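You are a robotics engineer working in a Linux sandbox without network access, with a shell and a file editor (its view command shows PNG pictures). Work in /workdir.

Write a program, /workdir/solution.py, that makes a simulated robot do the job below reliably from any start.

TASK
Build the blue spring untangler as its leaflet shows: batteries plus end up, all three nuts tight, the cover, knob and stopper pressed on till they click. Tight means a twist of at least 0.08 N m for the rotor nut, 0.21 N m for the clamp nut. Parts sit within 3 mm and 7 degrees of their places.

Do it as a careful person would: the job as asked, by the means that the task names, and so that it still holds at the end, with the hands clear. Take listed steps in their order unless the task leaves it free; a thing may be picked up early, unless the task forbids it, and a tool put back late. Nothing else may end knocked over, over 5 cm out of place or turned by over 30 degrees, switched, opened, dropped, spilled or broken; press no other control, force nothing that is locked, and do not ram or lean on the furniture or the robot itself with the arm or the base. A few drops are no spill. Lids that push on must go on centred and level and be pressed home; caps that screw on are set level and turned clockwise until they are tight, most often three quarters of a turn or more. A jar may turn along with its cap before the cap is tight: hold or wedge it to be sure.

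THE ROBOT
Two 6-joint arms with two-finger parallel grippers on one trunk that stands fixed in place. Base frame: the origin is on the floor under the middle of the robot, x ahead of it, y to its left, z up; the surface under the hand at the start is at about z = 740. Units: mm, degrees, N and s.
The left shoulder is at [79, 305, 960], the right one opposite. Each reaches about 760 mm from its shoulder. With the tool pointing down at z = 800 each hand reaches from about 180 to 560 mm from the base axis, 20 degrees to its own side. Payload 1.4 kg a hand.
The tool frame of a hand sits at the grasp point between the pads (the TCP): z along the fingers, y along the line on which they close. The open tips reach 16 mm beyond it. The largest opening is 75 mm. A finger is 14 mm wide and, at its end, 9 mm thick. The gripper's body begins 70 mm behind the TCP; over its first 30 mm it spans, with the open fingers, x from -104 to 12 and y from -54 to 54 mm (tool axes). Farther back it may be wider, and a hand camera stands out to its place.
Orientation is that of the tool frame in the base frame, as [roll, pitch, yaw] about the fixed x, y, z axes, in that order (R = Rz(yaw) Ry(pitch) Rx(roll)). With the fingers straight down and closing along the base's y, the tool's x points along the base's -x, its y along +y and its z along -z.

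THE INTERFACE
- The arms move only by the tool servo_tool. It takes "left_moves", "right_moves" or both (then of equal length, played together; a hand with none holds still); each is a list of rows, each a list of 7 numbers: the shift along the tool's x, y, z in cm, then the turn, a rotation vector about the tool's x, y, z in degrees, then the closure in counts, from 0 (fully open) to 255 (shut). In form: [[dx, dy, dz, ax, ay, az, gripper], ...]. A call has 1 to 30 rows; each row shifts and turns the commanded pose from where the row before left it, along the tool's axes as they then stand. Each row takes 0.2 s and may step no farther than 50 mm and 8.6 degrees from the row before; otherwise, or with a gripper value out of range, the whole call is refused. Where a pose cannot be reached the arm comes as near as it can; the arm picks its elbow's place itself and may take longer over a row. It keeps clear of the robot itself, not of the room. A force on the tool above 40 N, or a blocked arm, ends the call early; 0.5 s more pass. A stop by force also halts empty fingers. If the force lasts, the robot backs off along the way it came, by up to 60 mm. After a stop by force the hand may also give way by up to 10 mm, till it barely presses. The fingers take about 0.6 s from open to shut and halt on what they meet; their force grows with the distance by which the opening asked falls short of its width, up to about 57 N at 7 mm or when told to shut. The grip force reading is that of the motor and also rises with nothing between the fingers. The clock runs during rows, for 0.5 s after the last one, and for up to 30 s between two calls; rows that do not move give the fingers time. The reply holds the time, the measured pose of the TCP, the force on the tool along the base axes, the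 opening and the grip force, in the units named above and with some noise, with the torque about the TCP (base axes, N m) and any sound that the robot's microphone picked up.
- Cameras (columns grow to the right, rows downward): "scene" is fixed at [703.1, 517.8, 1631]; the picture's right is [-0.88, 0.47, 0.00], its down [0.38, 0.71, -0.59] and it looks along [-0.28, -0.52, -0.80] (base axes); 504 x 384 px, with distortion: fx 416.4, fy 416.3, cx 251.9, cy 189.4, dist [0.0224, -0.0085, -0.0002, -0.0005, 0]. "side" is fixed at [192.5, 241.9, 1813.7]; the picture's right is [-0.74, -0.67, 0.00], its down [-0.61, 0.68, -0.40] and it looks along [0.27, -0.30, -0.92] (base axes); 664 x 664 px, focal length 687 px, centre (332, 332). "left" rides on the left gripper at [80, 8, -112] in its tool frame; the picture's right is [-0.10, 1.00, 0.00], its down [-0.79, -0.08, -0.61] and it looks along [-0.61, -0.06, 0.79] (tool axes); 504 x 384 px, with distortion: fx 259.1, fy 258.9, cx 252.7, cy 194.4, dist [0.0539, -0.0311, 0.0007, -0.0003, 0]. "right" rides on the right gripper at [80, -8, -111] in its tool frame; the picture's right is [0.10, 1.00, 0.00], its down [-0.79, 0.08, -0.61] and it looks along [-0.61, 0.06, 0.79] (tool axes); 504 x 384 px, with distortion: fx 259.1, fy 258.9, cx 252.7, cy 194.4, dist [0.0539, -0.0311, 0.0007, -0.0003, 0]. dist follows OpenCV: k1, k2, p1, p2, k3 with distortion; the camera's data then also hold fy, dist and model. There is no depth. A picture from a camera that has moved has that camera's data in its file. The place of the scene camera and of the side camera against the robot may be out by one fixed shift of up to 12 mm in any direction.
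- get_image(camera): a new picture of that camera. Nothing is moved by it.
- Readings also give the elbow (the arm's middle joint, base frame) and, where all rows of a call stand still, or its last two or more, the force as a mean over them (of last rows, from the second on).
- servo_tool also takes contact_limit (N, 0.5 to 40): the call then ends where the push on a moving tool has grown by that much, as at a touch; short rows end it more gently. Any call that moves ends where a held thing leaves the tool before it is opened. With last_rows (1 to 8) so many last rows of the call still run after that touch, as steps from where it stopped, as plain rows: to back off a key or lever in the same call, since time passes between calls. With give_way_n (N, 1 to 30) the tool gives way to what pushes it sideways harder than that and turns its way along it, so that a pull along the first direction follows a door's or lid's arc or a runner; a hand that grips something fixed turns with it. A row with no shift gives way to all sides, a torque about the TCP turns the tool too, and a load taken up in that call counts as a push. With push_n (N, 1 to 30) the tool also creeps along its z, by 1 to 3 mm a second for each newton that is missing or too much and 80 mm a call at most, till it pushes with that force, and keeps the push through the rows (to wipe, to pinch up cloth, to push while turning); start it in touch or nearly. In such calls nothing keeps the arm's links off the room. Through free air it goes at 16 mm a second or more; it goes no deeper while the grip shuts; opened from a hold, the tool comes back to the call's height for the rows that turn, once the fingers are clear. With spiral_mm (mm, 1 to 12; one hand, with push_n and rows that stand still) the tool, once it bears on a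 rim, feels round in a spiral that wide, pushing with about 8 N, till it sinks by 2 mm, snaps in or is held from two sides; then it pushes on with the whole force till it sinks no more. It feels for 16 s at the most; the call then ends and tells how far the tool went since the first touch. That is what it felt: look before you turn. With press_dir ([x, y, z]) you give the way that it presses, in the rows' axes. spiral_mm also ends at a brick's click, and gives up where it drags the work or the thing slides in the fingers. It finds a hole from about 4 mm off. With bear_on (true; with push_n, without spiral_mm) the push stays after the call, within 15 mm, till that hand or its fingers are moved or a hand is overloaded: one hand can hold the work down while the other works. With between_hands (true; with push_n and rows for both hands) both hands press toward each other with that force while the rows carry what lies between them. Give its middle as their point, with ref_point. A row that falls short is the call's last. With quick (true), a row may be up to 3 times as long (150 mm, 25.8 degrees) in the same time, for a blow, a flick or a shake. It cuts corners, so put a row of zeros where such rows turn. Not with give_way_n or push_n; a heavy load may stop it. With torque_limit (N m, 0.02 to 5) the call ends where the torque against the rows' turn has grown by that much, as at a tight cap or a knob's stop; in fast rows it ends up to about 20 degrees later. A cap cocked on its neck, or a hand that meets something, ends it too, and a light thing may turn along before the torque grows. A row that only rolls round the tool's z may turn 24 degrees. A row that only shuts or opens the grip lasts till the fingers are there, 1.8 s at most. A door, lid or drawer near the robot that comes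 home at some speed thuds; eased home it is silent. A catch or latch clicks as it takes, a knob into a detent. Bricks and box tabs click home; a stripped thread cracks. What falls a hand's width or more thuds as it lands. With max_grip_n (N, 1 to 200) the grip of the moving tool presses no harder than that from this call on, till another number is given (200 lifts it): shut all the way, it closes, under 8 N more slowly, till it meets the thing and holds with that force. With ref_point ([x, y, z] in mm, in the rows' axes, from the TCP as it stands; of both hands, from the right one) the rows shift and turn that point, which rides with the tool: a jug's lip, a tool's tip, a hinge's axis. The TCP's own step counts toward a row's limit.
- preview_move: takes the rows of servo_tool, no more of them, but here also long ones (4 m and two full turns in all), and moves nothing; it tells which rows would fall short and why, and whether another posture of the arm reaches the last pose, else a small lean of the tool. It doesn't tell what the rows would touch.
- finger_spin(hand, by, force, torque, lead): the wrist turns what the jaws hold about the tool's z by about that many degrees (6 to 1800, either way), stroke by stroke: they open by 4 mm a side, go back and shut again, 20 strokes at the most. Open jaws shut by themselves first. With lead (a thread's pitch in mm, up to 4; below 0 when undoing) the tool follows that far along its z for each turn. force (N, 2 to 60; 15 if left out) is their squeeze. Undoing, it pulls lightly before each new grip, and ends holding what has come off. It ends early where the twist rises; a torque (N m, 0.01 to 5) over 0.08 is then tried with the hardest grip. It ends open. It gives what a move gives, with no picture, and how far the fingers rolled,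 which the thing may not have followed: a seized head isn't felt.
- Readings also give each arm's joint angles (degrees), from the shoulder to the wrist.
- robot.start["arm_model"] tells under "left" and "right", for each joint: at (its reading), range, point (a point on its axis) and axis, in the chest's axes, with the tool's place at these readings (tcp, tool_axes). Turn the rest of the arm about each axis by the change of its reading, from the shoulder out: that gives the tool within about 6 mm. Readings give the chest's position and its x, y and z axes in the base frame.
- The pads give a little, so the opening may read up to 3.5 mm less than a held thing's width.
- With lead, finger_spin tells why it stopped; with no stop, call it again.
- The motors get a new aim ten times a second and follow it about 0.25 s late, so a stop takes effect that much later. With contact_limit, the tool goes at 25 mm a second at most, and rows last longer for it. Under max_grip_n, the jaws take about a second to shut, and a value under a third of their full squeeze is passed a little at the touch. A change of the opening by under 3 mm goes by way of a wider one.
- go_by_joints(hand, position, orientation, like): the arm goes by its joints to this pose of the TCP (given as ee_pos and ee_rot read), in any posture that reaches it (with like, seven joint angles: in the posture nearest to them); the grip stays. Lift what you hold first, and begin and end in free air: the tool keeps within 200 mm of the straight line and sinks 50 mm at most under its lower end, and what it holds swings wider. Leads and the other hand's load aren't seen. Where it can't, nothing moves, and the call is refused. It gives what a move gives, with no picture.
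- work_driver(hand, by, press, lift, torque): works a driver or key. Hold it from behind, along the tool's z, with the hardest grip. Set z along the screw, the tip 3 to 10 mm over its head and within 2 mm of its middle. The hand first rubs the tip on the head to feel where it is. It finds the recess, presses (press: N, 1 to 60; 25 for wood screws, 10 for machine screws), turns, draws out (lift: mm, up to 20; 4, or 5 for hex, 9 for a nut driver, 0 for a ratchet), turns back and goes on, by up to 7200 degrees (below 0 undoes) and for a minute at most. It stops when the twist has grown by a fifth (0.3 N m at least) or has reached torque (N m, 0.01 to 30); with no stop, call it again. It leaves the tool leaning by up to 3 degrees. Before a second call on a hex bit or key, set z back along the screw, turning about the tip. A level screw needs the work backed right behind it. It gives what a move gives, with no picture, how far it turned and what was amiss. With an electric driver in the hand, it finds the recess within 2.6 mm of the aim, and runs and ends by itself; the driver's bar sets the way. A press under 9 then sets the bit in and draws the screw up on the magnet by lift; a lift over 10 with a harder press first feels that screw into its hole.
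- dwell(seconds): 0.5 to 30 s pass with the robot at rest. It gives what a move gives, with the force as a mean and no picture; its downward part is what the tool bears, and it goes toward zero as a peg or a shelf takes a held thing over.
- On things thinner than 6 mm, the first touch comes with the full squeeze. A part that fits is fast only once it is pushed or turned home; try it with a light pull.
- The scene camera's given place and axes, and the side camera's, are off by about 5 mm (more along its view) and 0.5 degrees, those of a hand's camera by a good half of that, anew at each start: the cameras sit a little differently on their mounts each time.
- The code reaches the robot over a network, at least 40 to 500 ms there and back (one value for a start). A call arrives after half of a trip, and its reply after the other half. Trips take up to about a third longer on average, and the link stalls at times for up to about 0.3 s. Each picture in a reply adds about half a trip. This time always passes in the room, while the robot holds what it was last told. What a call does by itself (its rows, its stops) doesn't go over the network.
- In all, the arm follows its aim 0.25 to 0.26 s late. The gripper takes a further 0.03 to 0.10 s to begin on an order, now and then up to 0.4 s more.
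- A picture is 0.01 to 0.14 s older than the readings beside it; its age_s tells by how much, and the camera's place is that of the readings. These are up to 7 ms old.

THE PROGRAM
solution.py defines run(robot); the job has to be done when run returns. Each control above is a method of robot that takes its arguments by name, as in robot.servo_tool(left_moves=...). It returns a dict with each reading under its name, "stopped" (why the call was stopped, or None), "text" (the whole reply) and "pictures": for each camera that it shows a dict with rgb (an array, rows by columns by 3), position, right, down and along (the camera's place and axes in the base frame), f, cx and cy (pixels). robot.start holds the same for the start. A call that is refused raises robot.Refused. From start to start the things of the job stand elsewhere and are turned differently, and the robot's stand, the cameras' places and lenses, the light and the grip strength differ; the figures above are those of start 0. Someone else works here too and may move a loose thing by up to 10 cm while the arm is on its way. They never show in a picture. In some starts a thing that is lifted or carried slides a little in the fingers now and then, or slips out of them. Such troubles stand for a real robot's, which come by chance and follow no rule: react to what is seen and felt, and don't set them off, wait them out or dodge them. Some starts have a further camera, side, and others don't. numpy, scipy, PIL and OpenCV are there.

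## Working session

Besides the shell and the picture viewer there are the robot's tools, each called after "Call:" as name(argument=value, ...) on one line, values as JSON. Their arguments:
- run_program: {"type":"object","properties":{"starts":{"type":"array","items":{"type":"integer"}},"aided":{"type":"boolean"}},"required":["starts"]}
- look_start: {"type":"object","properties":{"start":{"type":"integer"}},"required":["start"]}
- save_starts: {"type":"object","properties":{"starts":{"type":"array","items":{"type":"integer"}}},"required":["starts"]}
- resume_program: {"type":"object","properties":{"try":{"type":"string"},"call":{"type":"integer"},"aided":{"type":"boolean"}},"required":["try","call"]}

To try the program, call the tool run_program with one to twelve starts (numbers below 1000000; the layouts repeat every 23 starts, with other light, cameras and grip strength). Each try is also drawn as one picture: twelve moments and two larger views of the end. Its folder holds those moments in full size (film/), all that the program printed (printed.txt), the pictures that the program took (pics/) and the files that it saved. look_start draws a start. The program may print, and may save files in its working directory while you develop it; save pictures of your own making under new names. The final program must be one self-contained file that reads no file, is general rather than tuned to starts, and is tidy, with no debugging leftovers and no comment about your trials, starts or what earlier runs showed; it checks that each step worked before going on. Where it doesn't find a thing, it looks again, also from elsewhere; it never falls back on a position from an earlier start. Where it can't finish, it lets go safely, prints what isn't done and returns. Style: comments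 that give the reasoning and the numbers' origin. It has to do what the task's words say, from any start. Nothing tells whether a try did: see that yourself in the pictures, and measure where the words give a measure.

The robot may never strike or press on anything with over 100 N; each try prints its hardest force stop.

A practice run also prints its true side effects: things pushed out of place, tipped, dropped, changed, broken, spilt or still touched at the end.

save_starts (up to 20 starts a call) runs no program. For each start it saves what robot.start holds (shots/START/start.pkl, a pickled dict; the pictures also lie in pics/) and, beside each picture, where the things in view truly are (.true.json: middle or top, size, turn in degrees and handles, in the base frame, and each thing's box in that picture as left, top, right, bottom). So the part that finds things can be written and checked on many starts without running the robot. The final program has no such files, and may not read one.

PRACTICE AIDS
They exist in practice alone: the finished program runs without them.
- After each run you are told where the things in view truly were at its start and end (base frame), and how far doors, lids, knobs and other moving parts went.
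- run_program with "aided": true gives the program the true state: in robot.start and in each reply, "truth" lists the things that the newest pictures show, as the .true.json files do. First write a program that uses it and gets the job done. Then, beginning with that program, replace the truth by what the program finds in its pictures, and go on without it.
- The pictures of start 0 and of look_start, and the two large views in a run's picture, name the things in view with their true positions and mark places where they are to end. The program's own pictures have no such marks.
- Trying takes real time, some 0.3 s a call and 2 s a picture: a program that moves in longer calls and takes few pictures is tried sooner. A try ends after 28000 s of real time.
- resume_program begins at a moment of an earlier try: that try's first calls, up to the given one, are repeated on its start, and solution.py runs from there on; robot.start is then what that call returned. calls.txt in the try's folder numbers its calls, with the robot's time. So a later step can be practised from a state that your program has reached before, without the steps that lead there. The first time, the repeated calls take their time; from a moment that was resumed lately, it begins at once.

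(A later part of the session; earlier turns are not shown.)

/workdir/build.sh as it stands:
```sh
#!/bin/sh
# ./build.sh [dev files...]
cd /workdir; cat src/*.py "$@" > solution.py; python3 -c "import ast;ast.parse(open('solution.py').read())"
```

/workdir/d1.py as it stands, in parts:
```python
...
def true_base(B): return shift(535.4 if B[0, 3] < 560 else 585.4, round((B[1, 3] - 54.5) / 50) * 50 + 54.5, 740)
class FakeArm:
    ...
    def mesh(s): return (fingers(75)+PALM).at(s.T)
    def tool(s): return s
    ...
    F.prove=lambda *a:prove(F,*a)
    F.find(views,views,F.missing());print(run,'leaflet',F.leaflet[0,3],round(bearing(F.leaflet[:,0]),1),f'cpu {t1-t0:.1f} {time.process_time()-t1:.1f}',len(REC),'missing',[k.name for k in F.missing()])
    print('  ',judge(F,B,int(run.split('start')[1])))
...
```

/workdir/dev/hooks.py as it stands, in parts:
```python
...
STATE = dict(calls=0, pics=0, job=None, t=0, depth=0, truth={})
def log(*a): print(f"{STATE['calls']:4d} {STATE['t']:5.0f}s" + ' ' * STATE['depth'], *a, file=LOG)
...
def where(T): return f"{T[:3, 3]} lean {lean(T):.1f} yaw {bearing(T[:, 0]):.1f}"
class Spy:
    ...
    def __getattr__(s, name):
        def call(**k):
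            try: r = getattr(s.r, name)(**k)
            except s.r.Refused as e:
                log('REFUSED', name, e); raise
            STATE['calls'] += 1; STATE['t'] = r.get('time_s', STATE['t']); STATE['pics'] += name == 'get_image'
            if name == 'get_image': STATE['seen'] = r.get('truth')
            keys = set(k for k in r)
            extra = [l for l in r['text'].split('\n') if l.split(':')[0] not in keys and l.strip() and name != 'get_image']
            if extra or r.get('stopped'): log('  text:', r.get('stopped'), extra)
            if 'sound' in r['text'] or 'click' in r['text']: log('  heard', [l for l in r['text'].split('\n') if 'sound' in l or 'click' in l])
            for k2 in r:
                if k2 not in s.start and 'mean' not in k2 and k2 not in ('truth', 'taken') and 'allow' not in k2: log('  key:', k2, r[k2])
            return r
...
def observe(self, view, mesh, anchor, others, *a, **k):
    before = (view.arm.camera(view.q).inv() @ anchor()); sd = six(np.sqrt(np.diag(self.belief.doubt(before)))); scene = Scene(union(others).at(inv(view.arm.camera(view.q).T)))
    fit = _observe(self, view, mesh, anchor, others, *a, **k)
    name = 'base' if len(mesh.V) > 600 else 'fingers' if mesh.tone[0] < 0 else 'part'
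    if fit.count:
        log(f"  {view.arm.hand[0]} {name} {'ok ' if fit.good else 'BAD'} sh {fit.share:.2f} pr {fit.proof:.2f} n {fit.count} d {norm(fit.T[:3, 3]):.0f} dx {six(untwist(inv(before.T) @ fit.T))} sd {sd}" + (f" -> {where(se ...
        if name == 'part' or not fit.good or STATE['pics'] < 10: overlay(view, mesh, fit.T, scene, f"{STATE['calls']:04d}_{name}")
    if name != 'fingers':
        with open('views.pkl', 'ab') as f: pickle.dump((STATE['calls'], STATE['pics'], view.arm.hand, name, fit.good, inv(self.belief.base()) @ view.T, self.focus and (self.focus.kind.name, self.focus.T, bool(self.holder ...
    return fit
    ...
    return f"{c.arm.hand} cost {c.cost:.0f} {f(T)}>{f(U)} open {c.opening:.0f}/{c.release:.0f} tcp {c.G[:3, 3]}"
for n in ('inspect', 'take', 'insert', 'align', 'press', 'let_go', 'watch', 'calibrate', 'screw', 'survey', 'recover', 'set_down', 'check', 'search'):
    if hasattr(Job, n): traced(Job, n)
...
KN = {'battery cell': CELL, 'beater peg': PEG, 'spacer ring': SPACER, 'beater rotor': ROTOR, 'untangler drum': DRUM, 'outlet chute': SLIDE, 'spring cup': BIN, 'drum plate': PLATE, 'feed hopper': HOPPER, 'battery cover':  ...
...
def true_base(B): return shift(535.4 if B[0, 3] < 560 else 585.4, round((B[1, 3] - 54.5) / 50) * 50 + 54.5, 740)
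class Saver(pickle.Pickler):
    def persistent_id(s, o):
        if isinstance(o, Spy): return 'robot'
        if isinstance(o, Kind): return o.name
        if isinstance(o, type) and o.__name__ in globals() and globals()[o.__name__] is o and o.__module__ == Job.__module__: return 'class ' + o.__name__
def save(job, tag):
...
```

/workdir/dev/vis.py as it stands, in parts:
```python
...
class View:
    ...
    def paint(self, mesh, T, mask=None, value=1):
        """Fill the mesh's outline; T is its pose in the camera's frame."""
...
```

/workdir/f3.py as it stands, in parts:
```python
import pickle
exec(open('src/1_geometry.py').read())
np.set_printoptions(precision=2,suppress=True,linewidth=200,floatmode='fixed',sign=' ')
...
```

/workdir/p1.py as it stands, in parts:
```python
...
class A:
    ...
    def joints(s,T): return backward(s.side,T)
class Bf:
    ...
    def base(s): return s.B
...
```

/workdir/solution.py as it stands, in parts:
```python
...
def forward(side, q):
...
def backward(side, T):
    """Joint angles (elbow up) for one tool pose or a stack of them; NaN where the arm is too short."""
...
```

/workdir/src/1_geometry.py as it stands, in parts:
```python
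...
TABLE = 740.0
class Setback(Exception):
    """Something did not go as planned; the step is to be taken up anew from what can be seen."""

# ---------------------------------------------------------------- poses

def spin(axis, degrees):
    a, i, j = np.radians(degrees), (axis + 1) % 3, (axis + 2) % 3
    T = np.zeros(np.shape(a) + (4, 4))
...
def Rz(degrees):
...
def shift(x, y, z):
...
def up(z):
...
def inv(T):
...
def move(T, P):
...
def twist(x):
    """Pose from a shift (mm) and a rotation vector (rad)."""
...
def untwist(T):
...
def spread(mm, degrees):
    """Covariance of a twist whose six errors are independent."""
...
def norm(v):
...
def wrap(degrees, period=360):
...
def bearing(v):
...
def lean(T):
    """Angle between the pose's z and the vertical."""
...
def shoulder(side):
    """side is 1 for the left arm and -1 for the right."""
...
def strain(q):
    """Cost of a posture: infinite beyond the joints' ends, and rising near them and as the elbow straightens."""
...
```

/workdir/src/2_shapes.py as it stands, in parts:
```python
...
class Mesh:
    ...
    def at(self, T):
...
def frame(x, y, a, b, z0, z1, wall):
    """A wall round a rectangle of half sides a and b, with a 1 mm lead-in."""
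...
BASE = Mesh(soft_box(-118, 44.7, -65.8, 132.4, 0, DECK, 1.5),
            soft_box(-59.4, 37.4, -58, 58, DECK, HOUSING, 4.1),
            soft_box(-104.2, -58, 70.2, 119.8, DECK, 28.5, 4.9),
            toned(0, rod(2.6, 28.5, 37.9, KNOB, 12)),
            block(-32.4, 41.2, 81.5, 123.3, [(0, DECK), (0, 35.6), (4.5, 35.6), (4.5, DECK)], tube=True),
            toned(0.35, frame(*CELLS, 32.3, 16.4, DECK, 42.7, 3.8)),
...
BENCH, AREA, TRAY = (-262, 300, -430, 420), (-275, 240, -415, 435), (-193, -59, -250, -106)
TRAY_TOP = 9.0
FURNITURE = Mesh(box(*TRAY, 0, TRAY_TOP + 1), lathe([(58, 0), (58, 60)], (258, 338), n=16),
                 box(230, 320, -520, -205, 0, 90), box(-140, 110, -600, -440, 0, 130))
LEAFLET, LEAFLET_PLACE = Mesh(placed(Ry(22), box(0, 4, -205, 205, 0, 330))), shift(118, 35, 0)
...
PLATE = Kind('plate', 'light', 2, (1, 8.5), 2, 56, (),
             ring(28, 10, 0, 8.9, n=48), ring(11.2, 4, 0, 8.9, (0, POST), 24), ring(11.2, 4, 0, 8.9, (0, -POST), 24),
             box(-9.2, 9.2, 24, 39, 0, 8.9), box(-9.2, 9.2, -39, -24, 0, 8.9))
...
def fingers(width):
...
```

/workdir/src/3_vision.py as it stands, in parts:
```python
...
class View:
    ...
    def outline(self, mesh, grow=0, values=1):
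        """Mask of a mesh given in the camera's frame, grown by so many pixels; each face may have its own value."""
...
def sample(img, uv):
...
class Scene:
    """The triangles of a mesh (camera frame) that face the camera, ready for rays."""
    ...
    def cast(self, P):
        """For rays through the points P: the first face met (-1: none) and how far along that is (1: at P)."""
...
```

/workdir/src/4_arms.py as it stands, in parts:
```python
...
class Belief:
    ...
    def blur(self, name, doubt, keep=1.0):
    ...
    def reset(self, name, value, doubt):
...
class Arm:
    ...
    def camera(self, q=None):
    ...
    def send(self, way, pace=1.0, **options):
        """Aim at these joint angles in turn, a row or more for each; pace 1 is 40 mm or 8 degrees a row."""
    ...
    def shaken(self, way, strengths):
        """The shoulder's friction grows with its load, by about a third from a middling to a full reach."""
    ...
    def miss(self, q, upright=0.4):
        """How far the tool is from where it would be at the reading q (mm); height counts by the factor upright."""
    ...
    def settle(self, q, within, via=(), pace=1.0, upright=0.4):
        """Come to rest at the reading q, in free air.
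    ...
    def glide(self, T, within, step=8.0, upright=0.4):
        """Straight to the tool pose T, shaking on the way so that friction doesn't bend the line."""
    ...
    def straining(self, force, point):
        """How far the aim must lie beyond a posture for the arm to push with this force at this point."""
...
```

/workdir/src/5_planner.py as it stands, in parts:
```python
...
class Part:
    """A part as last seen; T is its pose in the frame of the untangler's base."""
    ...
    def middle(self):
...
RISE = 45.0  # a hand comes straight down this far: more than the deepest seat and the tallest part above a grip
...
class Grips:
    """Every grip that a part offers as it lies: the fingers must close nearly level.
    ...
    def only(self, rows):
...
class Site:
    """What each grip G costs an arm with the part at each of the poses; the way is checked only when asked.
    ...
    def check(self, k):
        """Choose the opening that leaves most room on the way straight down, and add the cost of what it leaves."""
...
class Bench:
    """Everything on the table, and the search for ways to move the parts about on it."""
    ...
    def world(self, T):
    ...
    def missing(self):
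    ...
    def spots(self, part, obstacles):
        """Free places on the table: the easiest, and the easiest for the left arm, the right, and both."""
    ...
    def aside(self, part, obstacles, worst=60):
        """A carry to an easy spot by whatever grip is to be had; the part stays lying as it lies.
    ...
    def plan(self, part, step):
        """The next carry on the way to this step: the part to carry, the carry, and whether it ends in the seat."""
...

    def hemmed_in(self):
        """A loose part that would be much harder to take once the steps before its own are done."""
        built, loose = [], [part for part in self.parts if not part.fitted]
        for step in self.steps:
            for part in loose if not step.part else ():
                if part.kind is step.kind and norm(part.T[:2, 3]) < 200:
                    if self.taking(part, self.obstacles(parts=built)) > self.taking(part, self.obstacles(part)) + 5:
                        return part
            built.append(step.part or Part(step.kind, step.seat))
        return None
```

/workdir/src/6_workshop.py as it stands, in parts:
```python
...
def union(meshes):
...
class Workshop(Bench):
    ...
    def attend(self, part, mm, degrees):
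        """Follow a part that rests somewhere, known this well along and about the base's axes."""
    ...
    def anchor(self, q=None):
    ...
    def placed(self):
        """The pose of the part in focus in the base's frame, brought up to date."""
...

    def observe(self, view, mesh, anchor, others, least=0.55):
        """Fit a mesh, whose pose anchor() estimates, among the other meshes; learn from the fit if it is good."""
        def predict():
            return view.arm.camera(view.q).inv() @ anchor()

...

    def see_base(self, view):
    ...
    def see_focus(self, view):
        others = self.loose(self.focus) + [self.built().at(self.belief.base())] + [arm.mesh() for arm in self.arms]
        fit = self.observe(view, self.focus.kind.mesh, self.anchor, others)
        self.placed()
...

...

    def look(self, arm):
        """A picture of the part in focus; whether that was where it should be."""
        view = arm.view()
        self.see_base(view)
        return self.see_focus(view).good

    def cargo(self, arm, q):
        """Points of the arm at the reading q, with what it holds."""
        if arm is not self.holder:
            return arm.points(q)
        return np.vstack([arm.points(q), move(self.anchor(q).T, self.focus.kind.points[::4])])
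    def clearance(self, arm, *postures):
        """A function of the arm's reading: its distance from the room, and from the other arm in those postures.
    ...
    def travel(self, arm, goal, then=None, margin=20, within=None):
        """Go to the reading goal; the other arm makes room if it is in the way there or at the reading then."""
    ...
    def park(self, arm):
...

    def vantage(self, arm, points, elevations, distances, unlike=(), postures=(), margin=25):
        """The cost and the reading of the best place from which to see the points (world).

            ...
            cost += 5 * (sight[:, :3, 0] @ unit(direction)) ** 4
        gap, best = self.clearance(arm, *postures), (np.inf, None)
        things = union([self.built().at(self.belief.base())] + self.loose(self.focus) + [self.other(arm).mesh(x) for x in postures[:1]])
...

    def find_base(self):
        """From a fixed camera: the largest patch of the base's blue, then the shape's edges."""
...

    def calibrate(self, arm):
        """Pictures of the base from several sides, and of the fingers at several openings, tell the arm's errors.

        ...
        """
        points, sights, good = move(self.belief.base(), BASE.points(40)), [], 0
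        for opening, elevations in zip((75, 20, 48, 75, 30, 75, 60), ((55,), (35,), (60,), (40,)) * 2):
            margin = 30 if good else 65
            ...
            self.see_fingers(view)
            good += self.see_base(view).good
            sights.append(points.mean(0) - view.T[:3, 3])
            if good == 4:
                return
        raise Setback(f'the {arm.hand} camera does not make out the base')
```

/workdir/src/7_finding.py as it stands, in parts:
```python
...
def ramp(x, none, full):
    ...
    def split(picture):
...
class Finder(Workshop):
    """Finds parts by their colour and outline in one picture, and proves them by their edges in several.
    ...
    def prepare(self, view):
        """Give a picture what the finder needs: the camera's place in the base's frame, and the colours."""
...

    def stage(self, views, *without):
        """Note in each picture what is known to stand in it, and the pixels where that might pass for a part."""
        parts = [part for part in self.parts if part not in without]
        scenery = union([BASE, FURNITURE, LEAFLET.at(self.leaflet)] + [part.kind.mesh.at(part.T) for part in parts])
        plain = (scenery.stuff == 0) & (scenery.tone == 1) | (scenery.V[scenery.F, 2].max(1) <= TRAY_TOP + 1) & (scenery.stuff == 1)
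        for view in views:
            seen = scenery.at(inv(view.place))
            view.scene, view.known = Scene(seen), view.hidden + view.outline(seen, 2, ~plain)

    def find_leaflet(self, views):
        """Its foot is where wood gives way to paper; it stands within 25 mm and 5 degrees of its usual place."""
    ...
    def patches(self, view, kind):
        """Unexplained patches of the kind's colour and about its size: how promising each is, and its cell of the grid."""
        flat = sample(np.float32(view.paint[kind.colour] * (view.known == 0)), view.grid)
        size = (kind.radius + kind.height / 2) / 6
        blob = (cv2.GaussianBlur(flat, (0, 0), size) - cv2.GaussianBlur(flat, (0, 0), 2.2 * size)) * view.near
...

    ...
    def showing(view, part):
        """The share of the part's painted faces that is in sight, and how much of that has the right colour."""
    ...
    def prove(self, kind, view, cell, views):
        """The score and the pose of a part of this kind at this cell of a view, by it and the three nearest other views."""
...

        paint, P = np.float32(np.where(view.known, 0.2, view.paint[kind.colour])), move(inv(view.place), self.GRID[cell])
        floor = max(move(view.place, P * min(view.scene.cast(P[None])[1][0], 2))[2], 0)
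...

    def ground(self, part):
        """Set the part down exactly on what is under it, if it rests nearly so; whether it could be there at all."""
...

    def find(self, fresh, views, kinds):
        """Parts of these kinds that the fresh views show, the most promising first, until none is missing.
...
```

View /workdir/v/a.png

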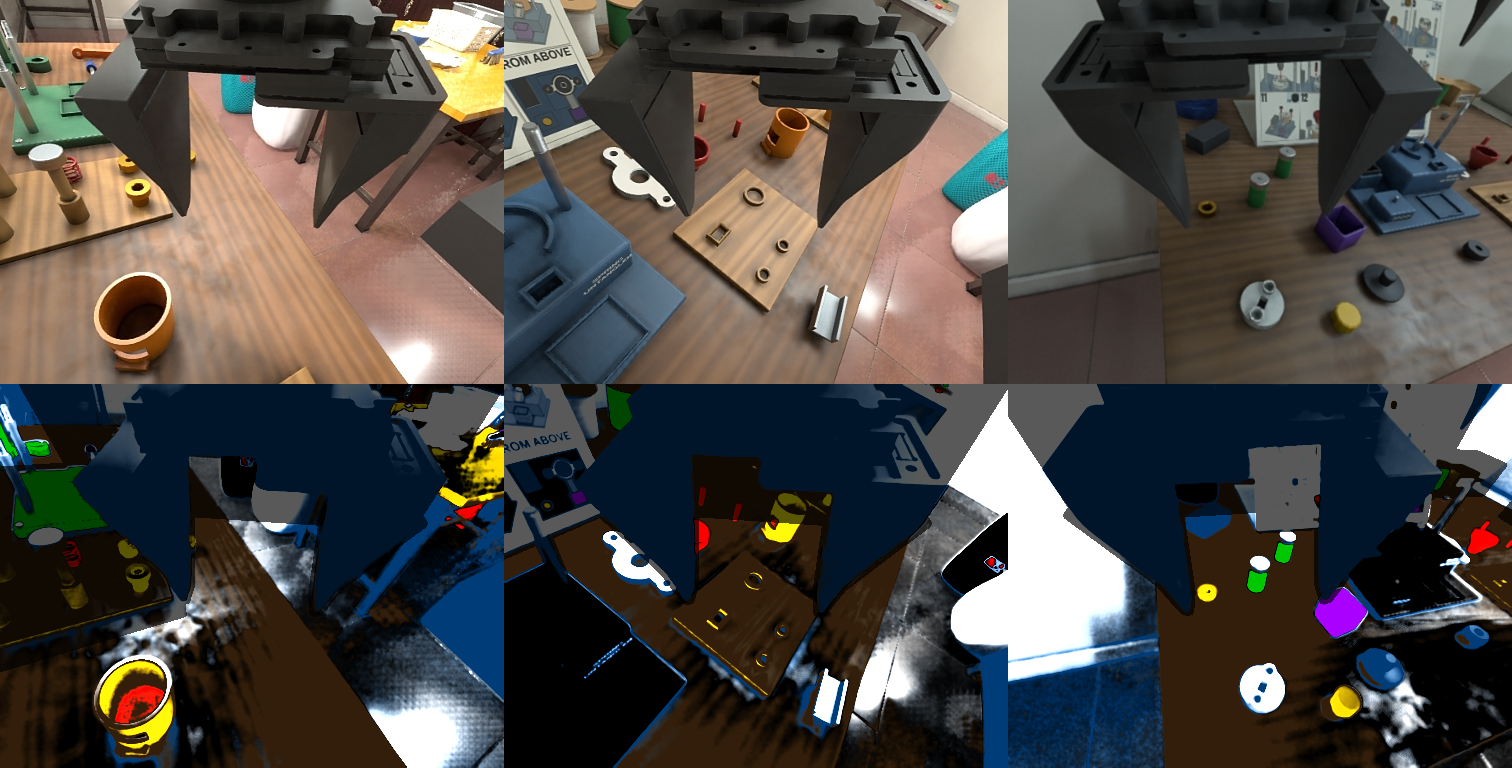

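```bash
cd /workdir; python3 - <<'E'
def sub(path,a,b):
    s=open(path).read();assert s.count(a)==1,(path,a,s.count(a));open(path,'w').write(s.replace(a,b))
p='src/7_finding.py'
sub(p,'''    def stage(self, views, *without):
        """Note in each picture what is known to stand in it, and the pixels where that might pass for a part."""
        parts = [part for part in self.parts if part not in without]
        scenery = union([BASE, FURNITURE, LEAFLET.at(self.leaflet)] + [part.kind.mesh.at(part.T) for part in parts])
        plain = (scenery.stuff == 0) & (scenery.tone == 1) | (scenery.V[scenery.F, 2].max(1) <= TRAY_TOP + 1) & (scenery.stuff == 1)
        for view in views:
            seen = scenery.at(inv(view.place))
            view.scene, view.known = Scene(seen), view.hidden + view.outline(seen, 2, ~plain)
''','''    def stage(self, views):
        """Note in each picture what is known to stand in it, and mark the pixels where that might pass for a part.

        The base's blue and the tray pass for none (0), the plate only for light ones (1), the rest for any (2).
        """
        meshes = [BASE, FURNITURE, LEAFLET.at(self.leaflet)] + [part.kind.mesh.at(part.T) for part in self.parts]
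        marks = [2 * (BASE.tone < 1), 2 * (FURNITURE.V[FURNITURE.F, 0].max(1) > TRAY[1]), 2]
        marks += [2 - (part.kind is PLATE) for part in self.parts]
        scenery, marks = union(meshes), np.concatenate([np.full(len(mesh.F), mark) for mesh, mark in zip(meshes, marks)])
        for view in views:
            seen = scenery.at(inv(view.place))
            view.scene, view.marks = Scene(seen), 2 * view.hidden + view.outline(seen, 2, marks)

    @staticmethod
    def unexplained(view, kind):
        """The paint of this kind's colour, where nothing that is known accounts for it."""
        return np.float32(np.where(view.marks > (kind.colour not in ('light', 'steel')), 0.15, view.paint[kind.colour]))
''')
sub(p,"flat = sample(np.float32(view.paint[kind.colour] * (view.known == 0)), view.grid)\n        size = ","flat, size = sample(self.unexplained(view, kind), view.grid), ")
sub(p,"paint, P = np.float32(np.where(view.known, 0.2, view.paint[kind.colour])), move","paint, P = self.unexplained(view, kind), move")
s=open(p).read();s=s[:s.index('    def find(self, fresh')]+'''    def find(self, fresh, views):
        """Add the missing parts that the fresh views show, the most promising first; returns the doubtful ones."""
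        self.stage(views)
        patches = [(*patch, kind, view) for view in fresh for kind in self.missing() for patch in self.patches(view, kind)]
        doubtful = []
        for _, cell, kind, view in sorted(patches, key=lambda patch: -patch[0]):
            if kind in self.missing() and view.marks[tuple(view.grid[cell].astype(int)[::-1])] < 2:
                score, part = self.prove(kind, view, cell, views)
                if score > self.SURE and self.ground(part):
                    self.parts.append(part)
                    self.stage(views)
                elif score > self.WORTH_A_LOOK:
                    doubtful.append((score, part))
        for part in self.parts:
            if not part.fitted:
                self.ground(part)
        return doubtful

    def visit(self, points, elevations, distances, views):
        """A picture of these points (base's frame), from a side that the views don't show, by the arm better placed."""
        points, best = move(self.belief.base(), points), (np.inf, None, None)
        sights = [points.mean(0) - view.T[:3, 3] for view in views]
        for arm in sorted(self.arms, key=lambda arm: norm(points.mean(0) - shoulder(arm.side))):
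            cost, q = self.vantage(arm, points, elevations, distances, [x for x in sights if norm(x) < 380], worst=best[0])
            best = best if q is None else (cost, q, arm)
        _, q, arm = best
        if arm is None:
            raise Setback('there is no place to look from')
        arm.opening = 75
        self.travel(arm, q)
        view = arm.view()
        self.see_base(view)
        return self.prepare(view)

    def search(self, views, near=None):
        """Look about until no part is missing: closely at doubtful things, else where one is likeliest to be yet.

        That is where little has been seen, and near the place where one went missing.
        """
        cells, fresh, doubtful, looked = self.GRID[2::5, 2::5].reshape(-1, 3), views, [], []
        hope = 1.0 * (cKDTree(move(inv(self.belief.base()), self.obstacles(parts=[]))).query(cells)[0] > 14) * (cells[:, 0] < 205)
        hope[(cells[:, 0] > self.leaflet[0, 3]) & (np.abs(cells[:, 1] - self.leaflet[1, 3]) < 200)] = 0
        if near is not None:
            hope = 0.02 * hope + np.exp(-(norm(cells[:, :2] - near[:2]) / 90) ** 2)
        for turn in range(36):
            doubtful += self.find(fresh, views)
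            if not self.missing():
                return
            for view in fresh:
                P = move(inv(view.place), cells)
                seen = view.near[2::5, 2::5].ravel().copy()
                seen[seen] = view.scene.cast(P[seen])[1] > 0.98
                hope *= 1 - 0.85 * seen * ramp(norm(P), 520, 330)
            doubtful = sorted(((score, part) for score, part in doubtful if part.kind in self.missing() and self.ground(part)
                               and sum(norm(part.middle() - point) < 20 for point in looked) < 2), key=lambda x: -x[0])
            if doubtful and (doubtful[0][0] > 0.52 or turn % 3 == 2):
                part = doubtful.pop(0)[1]
                points, distances = part.points()[::12], (180, 230, 290)
            else:
                heap = cv2.GaussianBlur(hope.reshape(self.GRID[2::5, 2::5].shape[:2]), (0, 0), 4, borderType=cv2.BORDER_CONSTANT)
                close = norm(cells - cells[np.argmax(heap)]) < 75
                points = cells[close][np.argsort(-hope[close])[:60:2]]
                distances, hope = (250, 310, 370), hope * np.where(close, 0.6, 1)
            looked.append(points.mean(0))
            fresh = [self.visit(points, (60, 45, 75), distances, views)]
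            views = views + fresh
        raise Hopeless('not to be found: ' + ', '.join(kind.name for kind in self.missing()))

    def inspect(self, part):
        """Find a loose part anew in close pictures from two sides, and any that these show to have left their places."""
        views = []
        for elevations in ((55, 40), (35, 50)):
            views.append(self.visit(part.points()[::12], elevations, (170, 220, 280, 340), views))
        self.stage(views)
        for other in list(self.parts):
            colour = [share for sight, share in (self.showing(view, other) for view in views) if sight > 0.8]
            if other is part or not other.fitted and colour and max(colour) < 0.15:
                self.parts.remove(other)
        self.search(views, part.middle())
        return min((other for other in self.parts if other.kind is part.kind and not other.fitted),
                   key=lambda other: norm(other.middle() - part.middle()))

    def survey(self):
        self.find_base()
        views = [view for arm in self.arms for view in self.calibrate(arm, self.prepare)]
        self.find_leaflet(views)
        self.search(views)
'''
open(p,'w').write(s)
p='src/6_workshop.py'
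sub(p,"unlike=(), postures=(), margin=25):","unlike=(), postures=(), margin=25, worst=np.inf):")
sub(p,"self.clearance(arm, *postures), (np.inf, None)","self.clearance(arm, *postures), (worst, None)")
sub(p,"def calibrate(self, arm):","def calibrate(self, arm, prepare):")
sub(p,'''        points, sights, good = move(self.belief.base(), BASE.points(40)), [], 0
''','''        points, sights, good = move(self.belief.base(), BASE.points(40)), [], []
''')
sub(p,'''            good += self.see_base(view).good
''','''            good += [prepare(view)] if self.see_base(view).good else []
''')
sub(p,'''            if good == 4:
                return
''','''            if len(good) == 4:
                return good[1:]
''')
sub(p,'''    def look(self, arm):
        """A picture of the part in focus; whether that was where it should be."""
        view = arm.view()
        self.see_base(view)
        return self.see_focus(view).good
''','''    def look(self, arm):
        """A picture of the part in focus; whether that was where it should be, or had only slid in the fingers."""
        view = arm.view()
        self.see_base(view)
        fit = self.see_focus(view)
        if self.holder and fit.count >= 20 and fit.proof < 0.6:
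            self.belief.blur('part', spread((4, 0.2, 4), (0.5, 6, 0.5)))
            fit = self.see_focus(view)
        return fit.good
''')
sub(p,"        fit = self.observe(view, self.focus.kind.mesh, self.anchor, others)","        fit = self.observe(view, self.focus.kind.mesh, self.anchor, others, 0.65)")
sub(p,"def observe(self, view, mesh, anchor, others, least=0.55):","def observe(self, view, mesh, anchor, others, least=0.5):")
sub('src/1_geometry.py','''

# ---------------------------------------------------------------- poses
''','''

class Hopeless(Exception):
    """The job can't be finished."""


# ---------------------------------------------------------------- poses
''')
sub('src/5_planner.py','''    def hemmed_in(self):''','''    def wrench(self, step):
        """For turning a nut: the arm, the grip, the opening, and the headings from and to which it turns."""
        seat, obstacles, grips, best = self.seat(step), self.obstacles(step.part), Grips(step.kind, np.eye(4)), (np.inf,)
        grips, turns = grips.only(grips.key < 100), np.arange(0, 360, 10)
        for arm in self.arms:
            site = Site(arm, step.kind, self.world(seat) @ Rz(turns), grips.G, grips.width, obstacles)
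            # whole sixths of a turn, so that the jaws find a hexagon's flats again; longer strokes save time
            for span, dearer in ((13, 0), (7, 4)):
                while True:
                    windows = site.slot[(np.arange(36)[:, None] + np.arange(span)) % 36]
                    total = site.cost[windows].max(1) + grips.cost + dearer
                    first, grip = np.unravel_index(np.argmin(total), total.shape)
                    fresh = [k for k in windows[first, :, grip] if np.isnan(site.opening[k])]
                    if not fresh or not total[first, grip] < best[0]:
                        break
                    site.check(fresh[len(fresh) // 2])
                if total[first, grip] < best[0]:
                    best = (total[first, grip], arm, grips.G[grip], site.opening[windows[first, :, grip]].min(),
                            turns[first] + 10 * (span - 1), turns[first])
        if best[0] == np.inf:
            raise Setback(f'no way to turn the {step.kind.name}')
        return best[1:]

    def hemmed_in(self):''')
s=open('d1.py').read();s=s.replace("F.find(views,views,F.missing())","F.find(views,views)");open('d1.py','w').write(s)
E
cat > src/8_job.py <<'E'


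# ---------------------------------------------------------------- the job

class Job(Finder):
    def take(self, part, carry):
        arm = carry.arm
        part.T = inv(self.belief.base()) @ carry.start
        self.attend(part, (2.5, 2.5, 0.6), np.array([0.5, 0.5, 2]))

        def goal():
            return self.anchor().T @ carry.reach

        arm.opening, arm.sag, arm.heard = carry.opening, np.zeros(6), ''
        self.travel(arm, arm.joints(up(RISE) @ goal()), arm.joints(goal()), within=4)
        for height in (18, 0, 0):
            if not self.look(arm):
                raise Setback(f'the {part.kind.name} is not where it was')
            if arm.miss(arm.joints(up(height) @ goal()), 0.9) > 1.9:
                arm.glide(up(height) @ goal(), 2.5 if height else 1.4, upright=0.4 if height else 0.9)
        arm.grip(0, 30)
        if not -4.5 < arm.width - carry.width < 2.5:
            arm.grip(carry.opening)
            raise Setback(f'the fingers did not close right on the {part.kind.name}')
        # the pads centre and square the part; along them it stays as it was
        off = untwist(inv(arm.tool().T) @ goal()) * [1, 0, 1, 0, 1, 0]
        self.holder, self.offset, self.held_width = arm, inv(carry.G), arm.width
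        self.belief.reset('part', twist(off), spread((1.5, 0.4, 1.5), (1, 2, 1)))
        arm.glide(up(RISE) @ arm.tool().T, 5)
        self.look(arm)

    def bringing(self, T):
        """The tool pose that puts the held part at T in the base's frame."""
        return self.world(T) @ inv(self.anchor().T) @ self.holder.tool().T

    def carry_over(self, T, height):
        arm = self.holder
        self.travel(arm, arm.joints(up(height) @ self.bringing(T)), arm.joints(self.bringing(T)), within=4)
        self.belief.blur('part', spread((1, 0.1, 1), (0.2, 1.5, 0.2)))

    def watch(self, T, height):
        """Send the other arm to where it sees the held part go down from this height to T."""
        arm, watcher = self.holder, self.other(self.holder)
        low = self.focus.kind.points[self.focus.kind.points[:, 2] < 20][::5]
        points = move(self.world(up(height) @ T), low)
        postures = [arm.joints(up(z) @ self.bringing(T)) for z in (height, 0, RISE)]
        ray = points.mean(0) - arm.camera(postures[0]).T[:3, 3]
        q = self.vantage(watcher, points, (25, 15, 38), (200, 240, 290, 350), [ray * [1, 1, 0]], postures)[1]
        if q is not None:
            watcher.opening = 75
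            self.travel(watcher, q)

    def align(self, T, within):
        """Bring the held part to T by what both cameras show."""
        arm, kind = self.holder, self.focus.kind
        for attempt in range(4):
            if not any([self.look(self.other(arm)), self.look(arm)]):
                raise Setback(f'the {kind.name} is not to be made out in the hand')
            error = untwist(inv(T) @ self.placed())
            tilt, rim = math.degrees(norm(error[3:5])), abs(error[5]) * kind.radius * (kind.fold in (1, 2))
            if max(norm(error[:2]), abs(error[2]) / 3, tilt, rim * 2) < within * (1 + attempt / 4):
                return
            arm.glide(self.bringing(T), within)

    def height(self, seat):
        return self.placed()[2, 3] - seat[2, 3]

    def bear(self, T, forces, radii=0.0):
        self.holder.bear(self.bringing(T), self.world(T)[:3, 3], forces, radii)

    def insert(self, step, seat):
        """Down into the seat; for a part that clicks or screws, only as far as it goes by itself."""
        arm = self.holder
        under = self.obstacles(self.focus)
        under = under[norm(under[:, :2] - self.world(seat)[:2, 3]) < step.kind.radius - 2]
        clear = under[:, 2].max() - self.world(seat)[2, 3] + 6
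        hover, catch = step.depth + 6, up(step.depth - 1) @ seat
        top = max(RISE, clear + 5)
        self.carry_over(seat, top)
        self.watch(seat, hover)
        if clear > hover + 3:
            self.align(up(top) @ seat, 2)
        else:
            self.look(arm)
        caught = step.depth - min(3, 0.55 * step.depth)
        for attempt in range(4):
            arm.glide(self.bringing(up(hover) @ seat), 2, 5)
            self.align(up(hover) @ seat, 1.5)
            self.bear(catch, np.r_[np.linspace(0, 2.2, 10), [2.2] * 4], 1.5 * np.sin(np.linspace(0, math.pi, 14)))
            if self.height(seat) > caught:
                self.bear(catch, np.interp(range(54), [0, 30, 48], [0.8, 1.2, 2.5]), np.interp(range(54), [0, 30, 50], [1, 5, 0]))
            if self.height(seat) < caught or step.torque and attempt:
                if step.torque:
                    return self.bear(up(self.height(seat)) @ seat, [2, 3, 4, 4, 4, 4])
                self.bear(seat, [0.5, 1, 1.5, 2, 2, 2])
                if self.height(seat) > 1.5 and not step.click:
                    self.bear(seat, [4] * 18, 3 * np.sin(np.linspace(0, math.pi, 18)))
                if self.height(seat) < 1.5 or step.click:
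                    return
        raise Setback(f'the {step.kind.name} does not go in')

    def press(self, seat):
        """Harder and harder, until the click."""
        arm = self.holder
        for force in (4, 7, 10, 14, 18, 22):
            if arm.heard:
                return
            self.bear(seat, [force - 2, force - 1, force, force, force])
        if not arm.heard:
            raise Setback(f'the {self.focus.kind.name} does not click')

    def let_go(self, opening):
        arm = self.holder
        arm.sag = np.zeros(6)
        arm.send([arm.q])
        self.placed()
        self.attend(self.focus, (1.2, 1.2, 2), np.array([2, 2, 3]))
        arm.grip(opening)
        arm.glide(up(RISE) @ arm.tool().T, 5, 6)

    def set_down(self, T, opening):
        arm = self.holder
        self.carry_over(T, RISE)
        self.look(arm)
        arm.glide(up(6) @ self.bringing(T), 2)
        self.bear(T, [0.5, 1, 1, 1])
        self.let_go(opening)

    def screw(self, step):
        arm, G, opening, first, last = self.wrench(step)
        part, seat = step.part, self.seat(step)
        turns = np.linspace(first, last, (first - last) // 6 + 1)

        def way():
            return arm.joints(self.world(shift(*self.placed()[:3, 3])) @ Rz(turns) @ G)

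        self.attend(part, (0.7, 0.7, 2), np.array([1, 1, 15]))
        arm.opening, arm.sag = opening, np.zeros(6)
        start = self.world(shift(*part.T[:3, 3])) @ Rz(first) @ G
        self.travel(arm, arm.joints(up(RISE) @ start), arm.joints(start), within=4)
        self.look(arm)
        arm.glide(self.world(shift(*self.placed()[:3, 3])) @ Rz(first) @ G, 1.5, upright=0.9)
        low = 0
        for stroke in range(30):
            arm.grip(0, 10)
            push = arm.sag + arm.straining([0, 0, -1.5], self.anchor().T[:3, 3])
            arm.send(list(way()[1:] + push) + [way()[-1] + push] * 3)
            self.felt(arm, seat)
            arm.grip(opening)
            self.attend(part, (0.5, 0.5, 1), np.array([1, 1, 15]))
            back = way()[::-1]
            arm.settle(back[-1], 2, arm.shaken(back, [1.4] * (len(back) - 1)), upright=0.9)
            self.look(self.other(arm))
            self.look(arm)
            low = low + 1 if self.height(seat) < 0.8 else 0
            if low == 4:
                break
        arm.glide(up(RISE) @ arm.tool().T, 5, 6)

    def seated(self, step, seat):
        """Whether pictures from both hands show the part in its place."""
        seen = [self.look(arm) for arm in self.arms]
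        error = untwist(inv(seat) @ self.placed())
        turned = abs(wrap(math.degrees(error[5]), 360 / step.kind.fold)) if step.kind.fold in (1, 2) else 0
        return any(seen) and norm(error[:2]) < 3.5 and abs(error[2]) < 2.5 and lean(self.placed()) < 5 and turned < 7

    def shift_aside(self, part, carry):
        if carry is None:
            raise Setback(f'no grip on the {part.kind.name}')
        end = inv(self.belief.base()) @ carry.end
        self.take(part, carry)
        self.set_down(end, carry.release)

    def advance(self, step):
        """One carry on the way to this step."""
        part = self.inspect(min((part for part in self.parts if part.kind is step.kind and not part.fitted),
                                key=lambda part: lean(part.T)))
        other, carry, final = self.plan(part, step)
        if not final:
            return self.shift_aside(other, carry)
        seat = inv(self.belief.base()) @ carry.end
        self.take(part, carry)
        self.insert(step, seat)
        if step.click:
            self.press(seat)
        self.let_go(carry.release)
        if step.torque:
            step.part = part
            self.screw(step)
        if not self.seated(step, seat):
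            raise Setback(f'the {part.kind.name} does not sit right')
        part.T = shift(*part.T[:2, 3], seat[2, 3]) @ Rz(bearing(part.T[:, 0]))
        part.fitted, step.part, self.focus = True, part, None

    def recover(self):
        """Get the hands clear and empty, and give up the part in focus for lost."""
        part, arm = self.focus, self.holder
        if arm and arm.width > self.held_width - 3:
            arm.glide(up(RISE) @ arm.tool().T, 5)
            G, obstacles = inv(self.anchor().T) @ arm.tool().T, self.obstacles(part)
            rest = max(part.kind.rests, key=lambda rest: rest[2, :3] @ self.placed()[2, :3])
            poses = np.array([self.world(spot) @ Rz(yaw) @ rest for spot in self.spots(part, obstacles) for yaw in range(0, 360, 15)])
            site = Site(arm, part.kind, poses, G[None], np.array([arm.width]), obstacles)
            k = np.argmin(site.cost)
            self.set_down(inv(self.belief.base()) @ poses[k], min(arm.width + 14, 75))
        self.holder = self.focus = None
        for arm in self.arms:
            if arm.tool().T[2, 3] < TABLE + 190:
                arm.glide(up(RISE) @ arm.tool().T, 8)
        if part and part in self.parts:
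            self.parts.remove(part)
            self.search([], part.middle())

    def build(self):
        self.survey()
        for _ in range(4):
            part = self.hemmed_in()
            if part:
                part = self.inspect(part)
                self.shift_aside(part, self.aside(part, self.obstacles(part)))
        for step in self.steps:
            self.do(step)
        for arm in self.arms:
            self.park(arm)

    def do(self, step):
        for attempt in range(6):
            try:
                self.advance(step)
            except Setback as setback:
                print(f'{step.kind.name}: {setback}')
                self.recover()
            if step.part:
                return
        raise Hopeless(f'the {step.kind.name} would not go in')
E
cat > p2.py <<'E'
import sys;a=sys.argv;exec(open('p1.py').read().split("if __name__")[0])
for s in (0,1,2,3,5,10,17,18,12,6):
    B=true_base(s);b=Bench(Bf(B),[A(1),A(-1)]);out=[]
    for st in b.steps:
        p=Part(st.kind,b.seat(st));st.part=p;b.parts.append(p);p.fitted=True
        if st.torque:
            t0=time.time();arm,G,o,f,l=b.wrench(st);T=B@p.T@Rz(np.array([f,l]))@G
            out.append(f"{'LR'[arm.side<0]} tilt {math.degrees(math.asin(-G[2,0])):.0f} z {G[2,3]:.0f} open {o:.0f} {f}>{l} strain {strain(arm.joints(T))} {time.time()-t0:.1f}s")
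    print(s,B[:2,3],' | '.join(out))
E
python3 p2.py; python3 d1.py runs/010_start18 runs/010_start0 | grep -v "^  "
```

```text
0 [ 535.4 -145.5] R tilt 15 z 26 open 28 460>340 strain [0.6 0. ] 1.1s | R tilt 35 z 22 open 36 440>320 strain [0.3 0.3] 0.6s | R tilt 25 z 22 open 36 430>310 strain [0.1 0.1] 0.1s
1 [585.4 -95.5] R tilt 40 z 26 open 28 390>330 strain [0.  0.3] 1.2s | R tilt 43 z 21 open 36 60>0 strain [0.2 0.1] 0.5s | R tilt 52 z 20 open 36 440>320 strain [0.7 0.6] 0.4s
2 [ 535.4 -145.5] R tilt 15 z 26 open 28 460>340 strain [0.6 0. ] 1.1s | R tilt 35 z 22 open 36 440>320 strain [0.3 0.3] 0.6s | R tilt 25 z 22 open 36 430>310 strain [0.1 0.1] 0.1s
3 [535.4   4.5] L tilt 49 z 25 open 24 380>320 strain [0.5 0. ] 1.6s | L tilt 46 z 21 open 36 390>270 strain [0.5 0.5] 0.2s | R tilt 46 z 21 open 36 450>330 strain [0.5 0.5] 0.5s
5 [585.4  54.5] L tilt 49 z 25 open 24 380>320 strain [0.4 0.1] 1.1s | L tilt 58 z 19 open 36 400>280 strain [0.8 0.8] 0.4s | L tilt 46 z 21 open 36 360>300 strain [0.2 0.2] 0.1s
10 [535.4 -95.5] R tilt 20 z 26 open 24 450>330 strain [1.  0.3] 2.0s | R tilt 46 z 21 open 36 450>330 strain [0.5 0.5] 0.4s | R tilt 30 z 22 open 36 440>320 strain [0.2 0.2] 0.3s
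17 [585.4 -95.5] R tilt 40 z 26 open 28 390>330 strain [0.  0.3] 1.3s | R tilt 43 z 21 open 36 60>0 strain [0.2 0.1] 0.6s | R tilt 52 z 20 open 36 440>320 strain [0.7 0.6] 0.5s
18 [ 535.4 -145.5] R tilt 15 z 26 open 28 460>340 strain [0.6 0. ] 1.7s | R tilt 35 z 22 open 36 440>320 strain [0.3 0.3] 1.0s | R tilt 25 z 22 open 36 430>310 strain [0.1 0.1] 0.2s
12 [535.4 254.5] L tilt 15 z 26 open 28 370>250 strain [0.  1.1] 1.3s | L tilt 20 z 22 open 36 420>300 strain [0.1 0.1] 0.2s | L tilt 20 z 22 open 36 410>290 strain [0.1 0.1] 0.4s
6 [535.4  54.5] L tilt 40 z 26 open 28 390>330 strain [0.4 0. ] 1.9s | L tilt 35 z 22 open 36 400>280 strain [0.3 0.3] 0.6s | L tilt 58 z 19 open 36 390>270 strain [0.8 0.8] 0.8s
runs/010_start18 leaflet 132.0 1.0 cpu 0.1 12.5 20 missing []
runs/010_start0 leaflet 114.0 -0.5 cpu 0.1 16.6 37 missing []
```

```bash
cd /workdir; python3 - <<'E'
def sub(path,a,b):
    s=open(path).read();assert s.count(a)==1,(path,a,s.count(a));open(path,'w').write(s.replace(a,b))
p='dev/hooks.py'
sub(p,"""(f" -> {where(self.placed())}" if name == 'part' else ''))""","""(f" -> {where(self.placed())}" + told(self, self.focus) if name == 'part' else ''))""")
sub(p,"""            if 'sound' in r['text'] or 'click' in r['text']: log('  heard', [l for l in r['text'].split('\\n') if 'sound' in l or 'click' in l])
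""","""            if STATE['t'] > STATE.get('limit', 1e9): raise TimeoutError('time limit')
""")
sub(p,"'survey', 'recover', 'set_down', 'check', 'search'):","'survey', 'recover', 'set_down', 'check', 'search', 'do', 'seated', 'shift_aside'):")
sub(p,"class Saver(","""def told(job, part):
    seen = [t for t in STATE.get('seen') or [] if KN.get(t['name']) is part.kind]
    if not seen: return ''
    TB = inv(true_base(job.belief.base())); t = min(seen, key=lambda t: norm(move(TB, t['centre']) - part.middle()))
    return f" | err {part.middle() - move(TB, t['centre'])} true tilt {t['tilt']} yaw {wrap(t['yaw'] + 90):.0f}"
_prepare = Finder.prepare
def prepare(self, v):
    with open('survey.pkl', 'ab') as f: pickle.dump((STATE['pics'], v.arm.hand, inv(self.belief.base()) @ v.T, v.arm.tool().T, v.T, self.belief.base()), f)
    return _prepare(self, v)
Finder.prepare = prepare
_prove = Finder.prove
def prove(self, *a):
    score, part = _prove(self, *a)
    if score > .42: log(f'  prove {part.kind.name} {score:.2f} {where(part.T)}' + told(self, part))
    return score, part
Finder.prove = prove
def felt(self, arm, seat):
    r, h = arm.reply, arm.hand; lag = backward(arm.side, arm.aim) - arm.q; x = untwist(arm.aim @ inv(forward(arm.side, arm.q)))
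    log(f"  felt w {arm.width} grip {r[h + '_grasp_force']} F {r[h + '_wrist_force']} tq {r[h + '_ft_torque']} lag {np.round(lag * 100)} turn {math.degrees(x[5]):.2f} z {self.height(seat):.1f}")
Job.felt = felt
class Saver(""")
E
cat > dev/run1.py <<'E'
def run(robot):
    robot = Spy(robot); job = Job(robot); STATE['limit'] = 2500; fails = []
    do, recover = job.do, job.recover
    def do2(step):
        del job.do, job.recover; save(job, step.kind.name.replace(' ', '_')); job.do, job.recover = do2, recover2
        log('STEP', step.kind.name, f'cpu {time.process_time():.0f}'); do(step)
    def recover2():
        log('SETBACK', sys.exc_info()[1]); fails.append(1)
        if len(fails) > 3: raise Hopeless('too many')
        recover()
    job.do, job.recover = do2, recover2
    try: job.build()
    except Exception as e:
        log(traceback.format_exc()[-900:]); print(repr(e))
    del job.do, job.recover; save(job, 'end')
    print('cpu', time.process_time(), STATE['calls'], STATE['pics'])
E
./build.sh dev/hooks.py dev/run1.py; python3 -c "
import solution" ; python3 -m pyflakes solution.py 2>&1 | head; rm -f log.txt
```

```text
python3.13: No module named pyflakes
```

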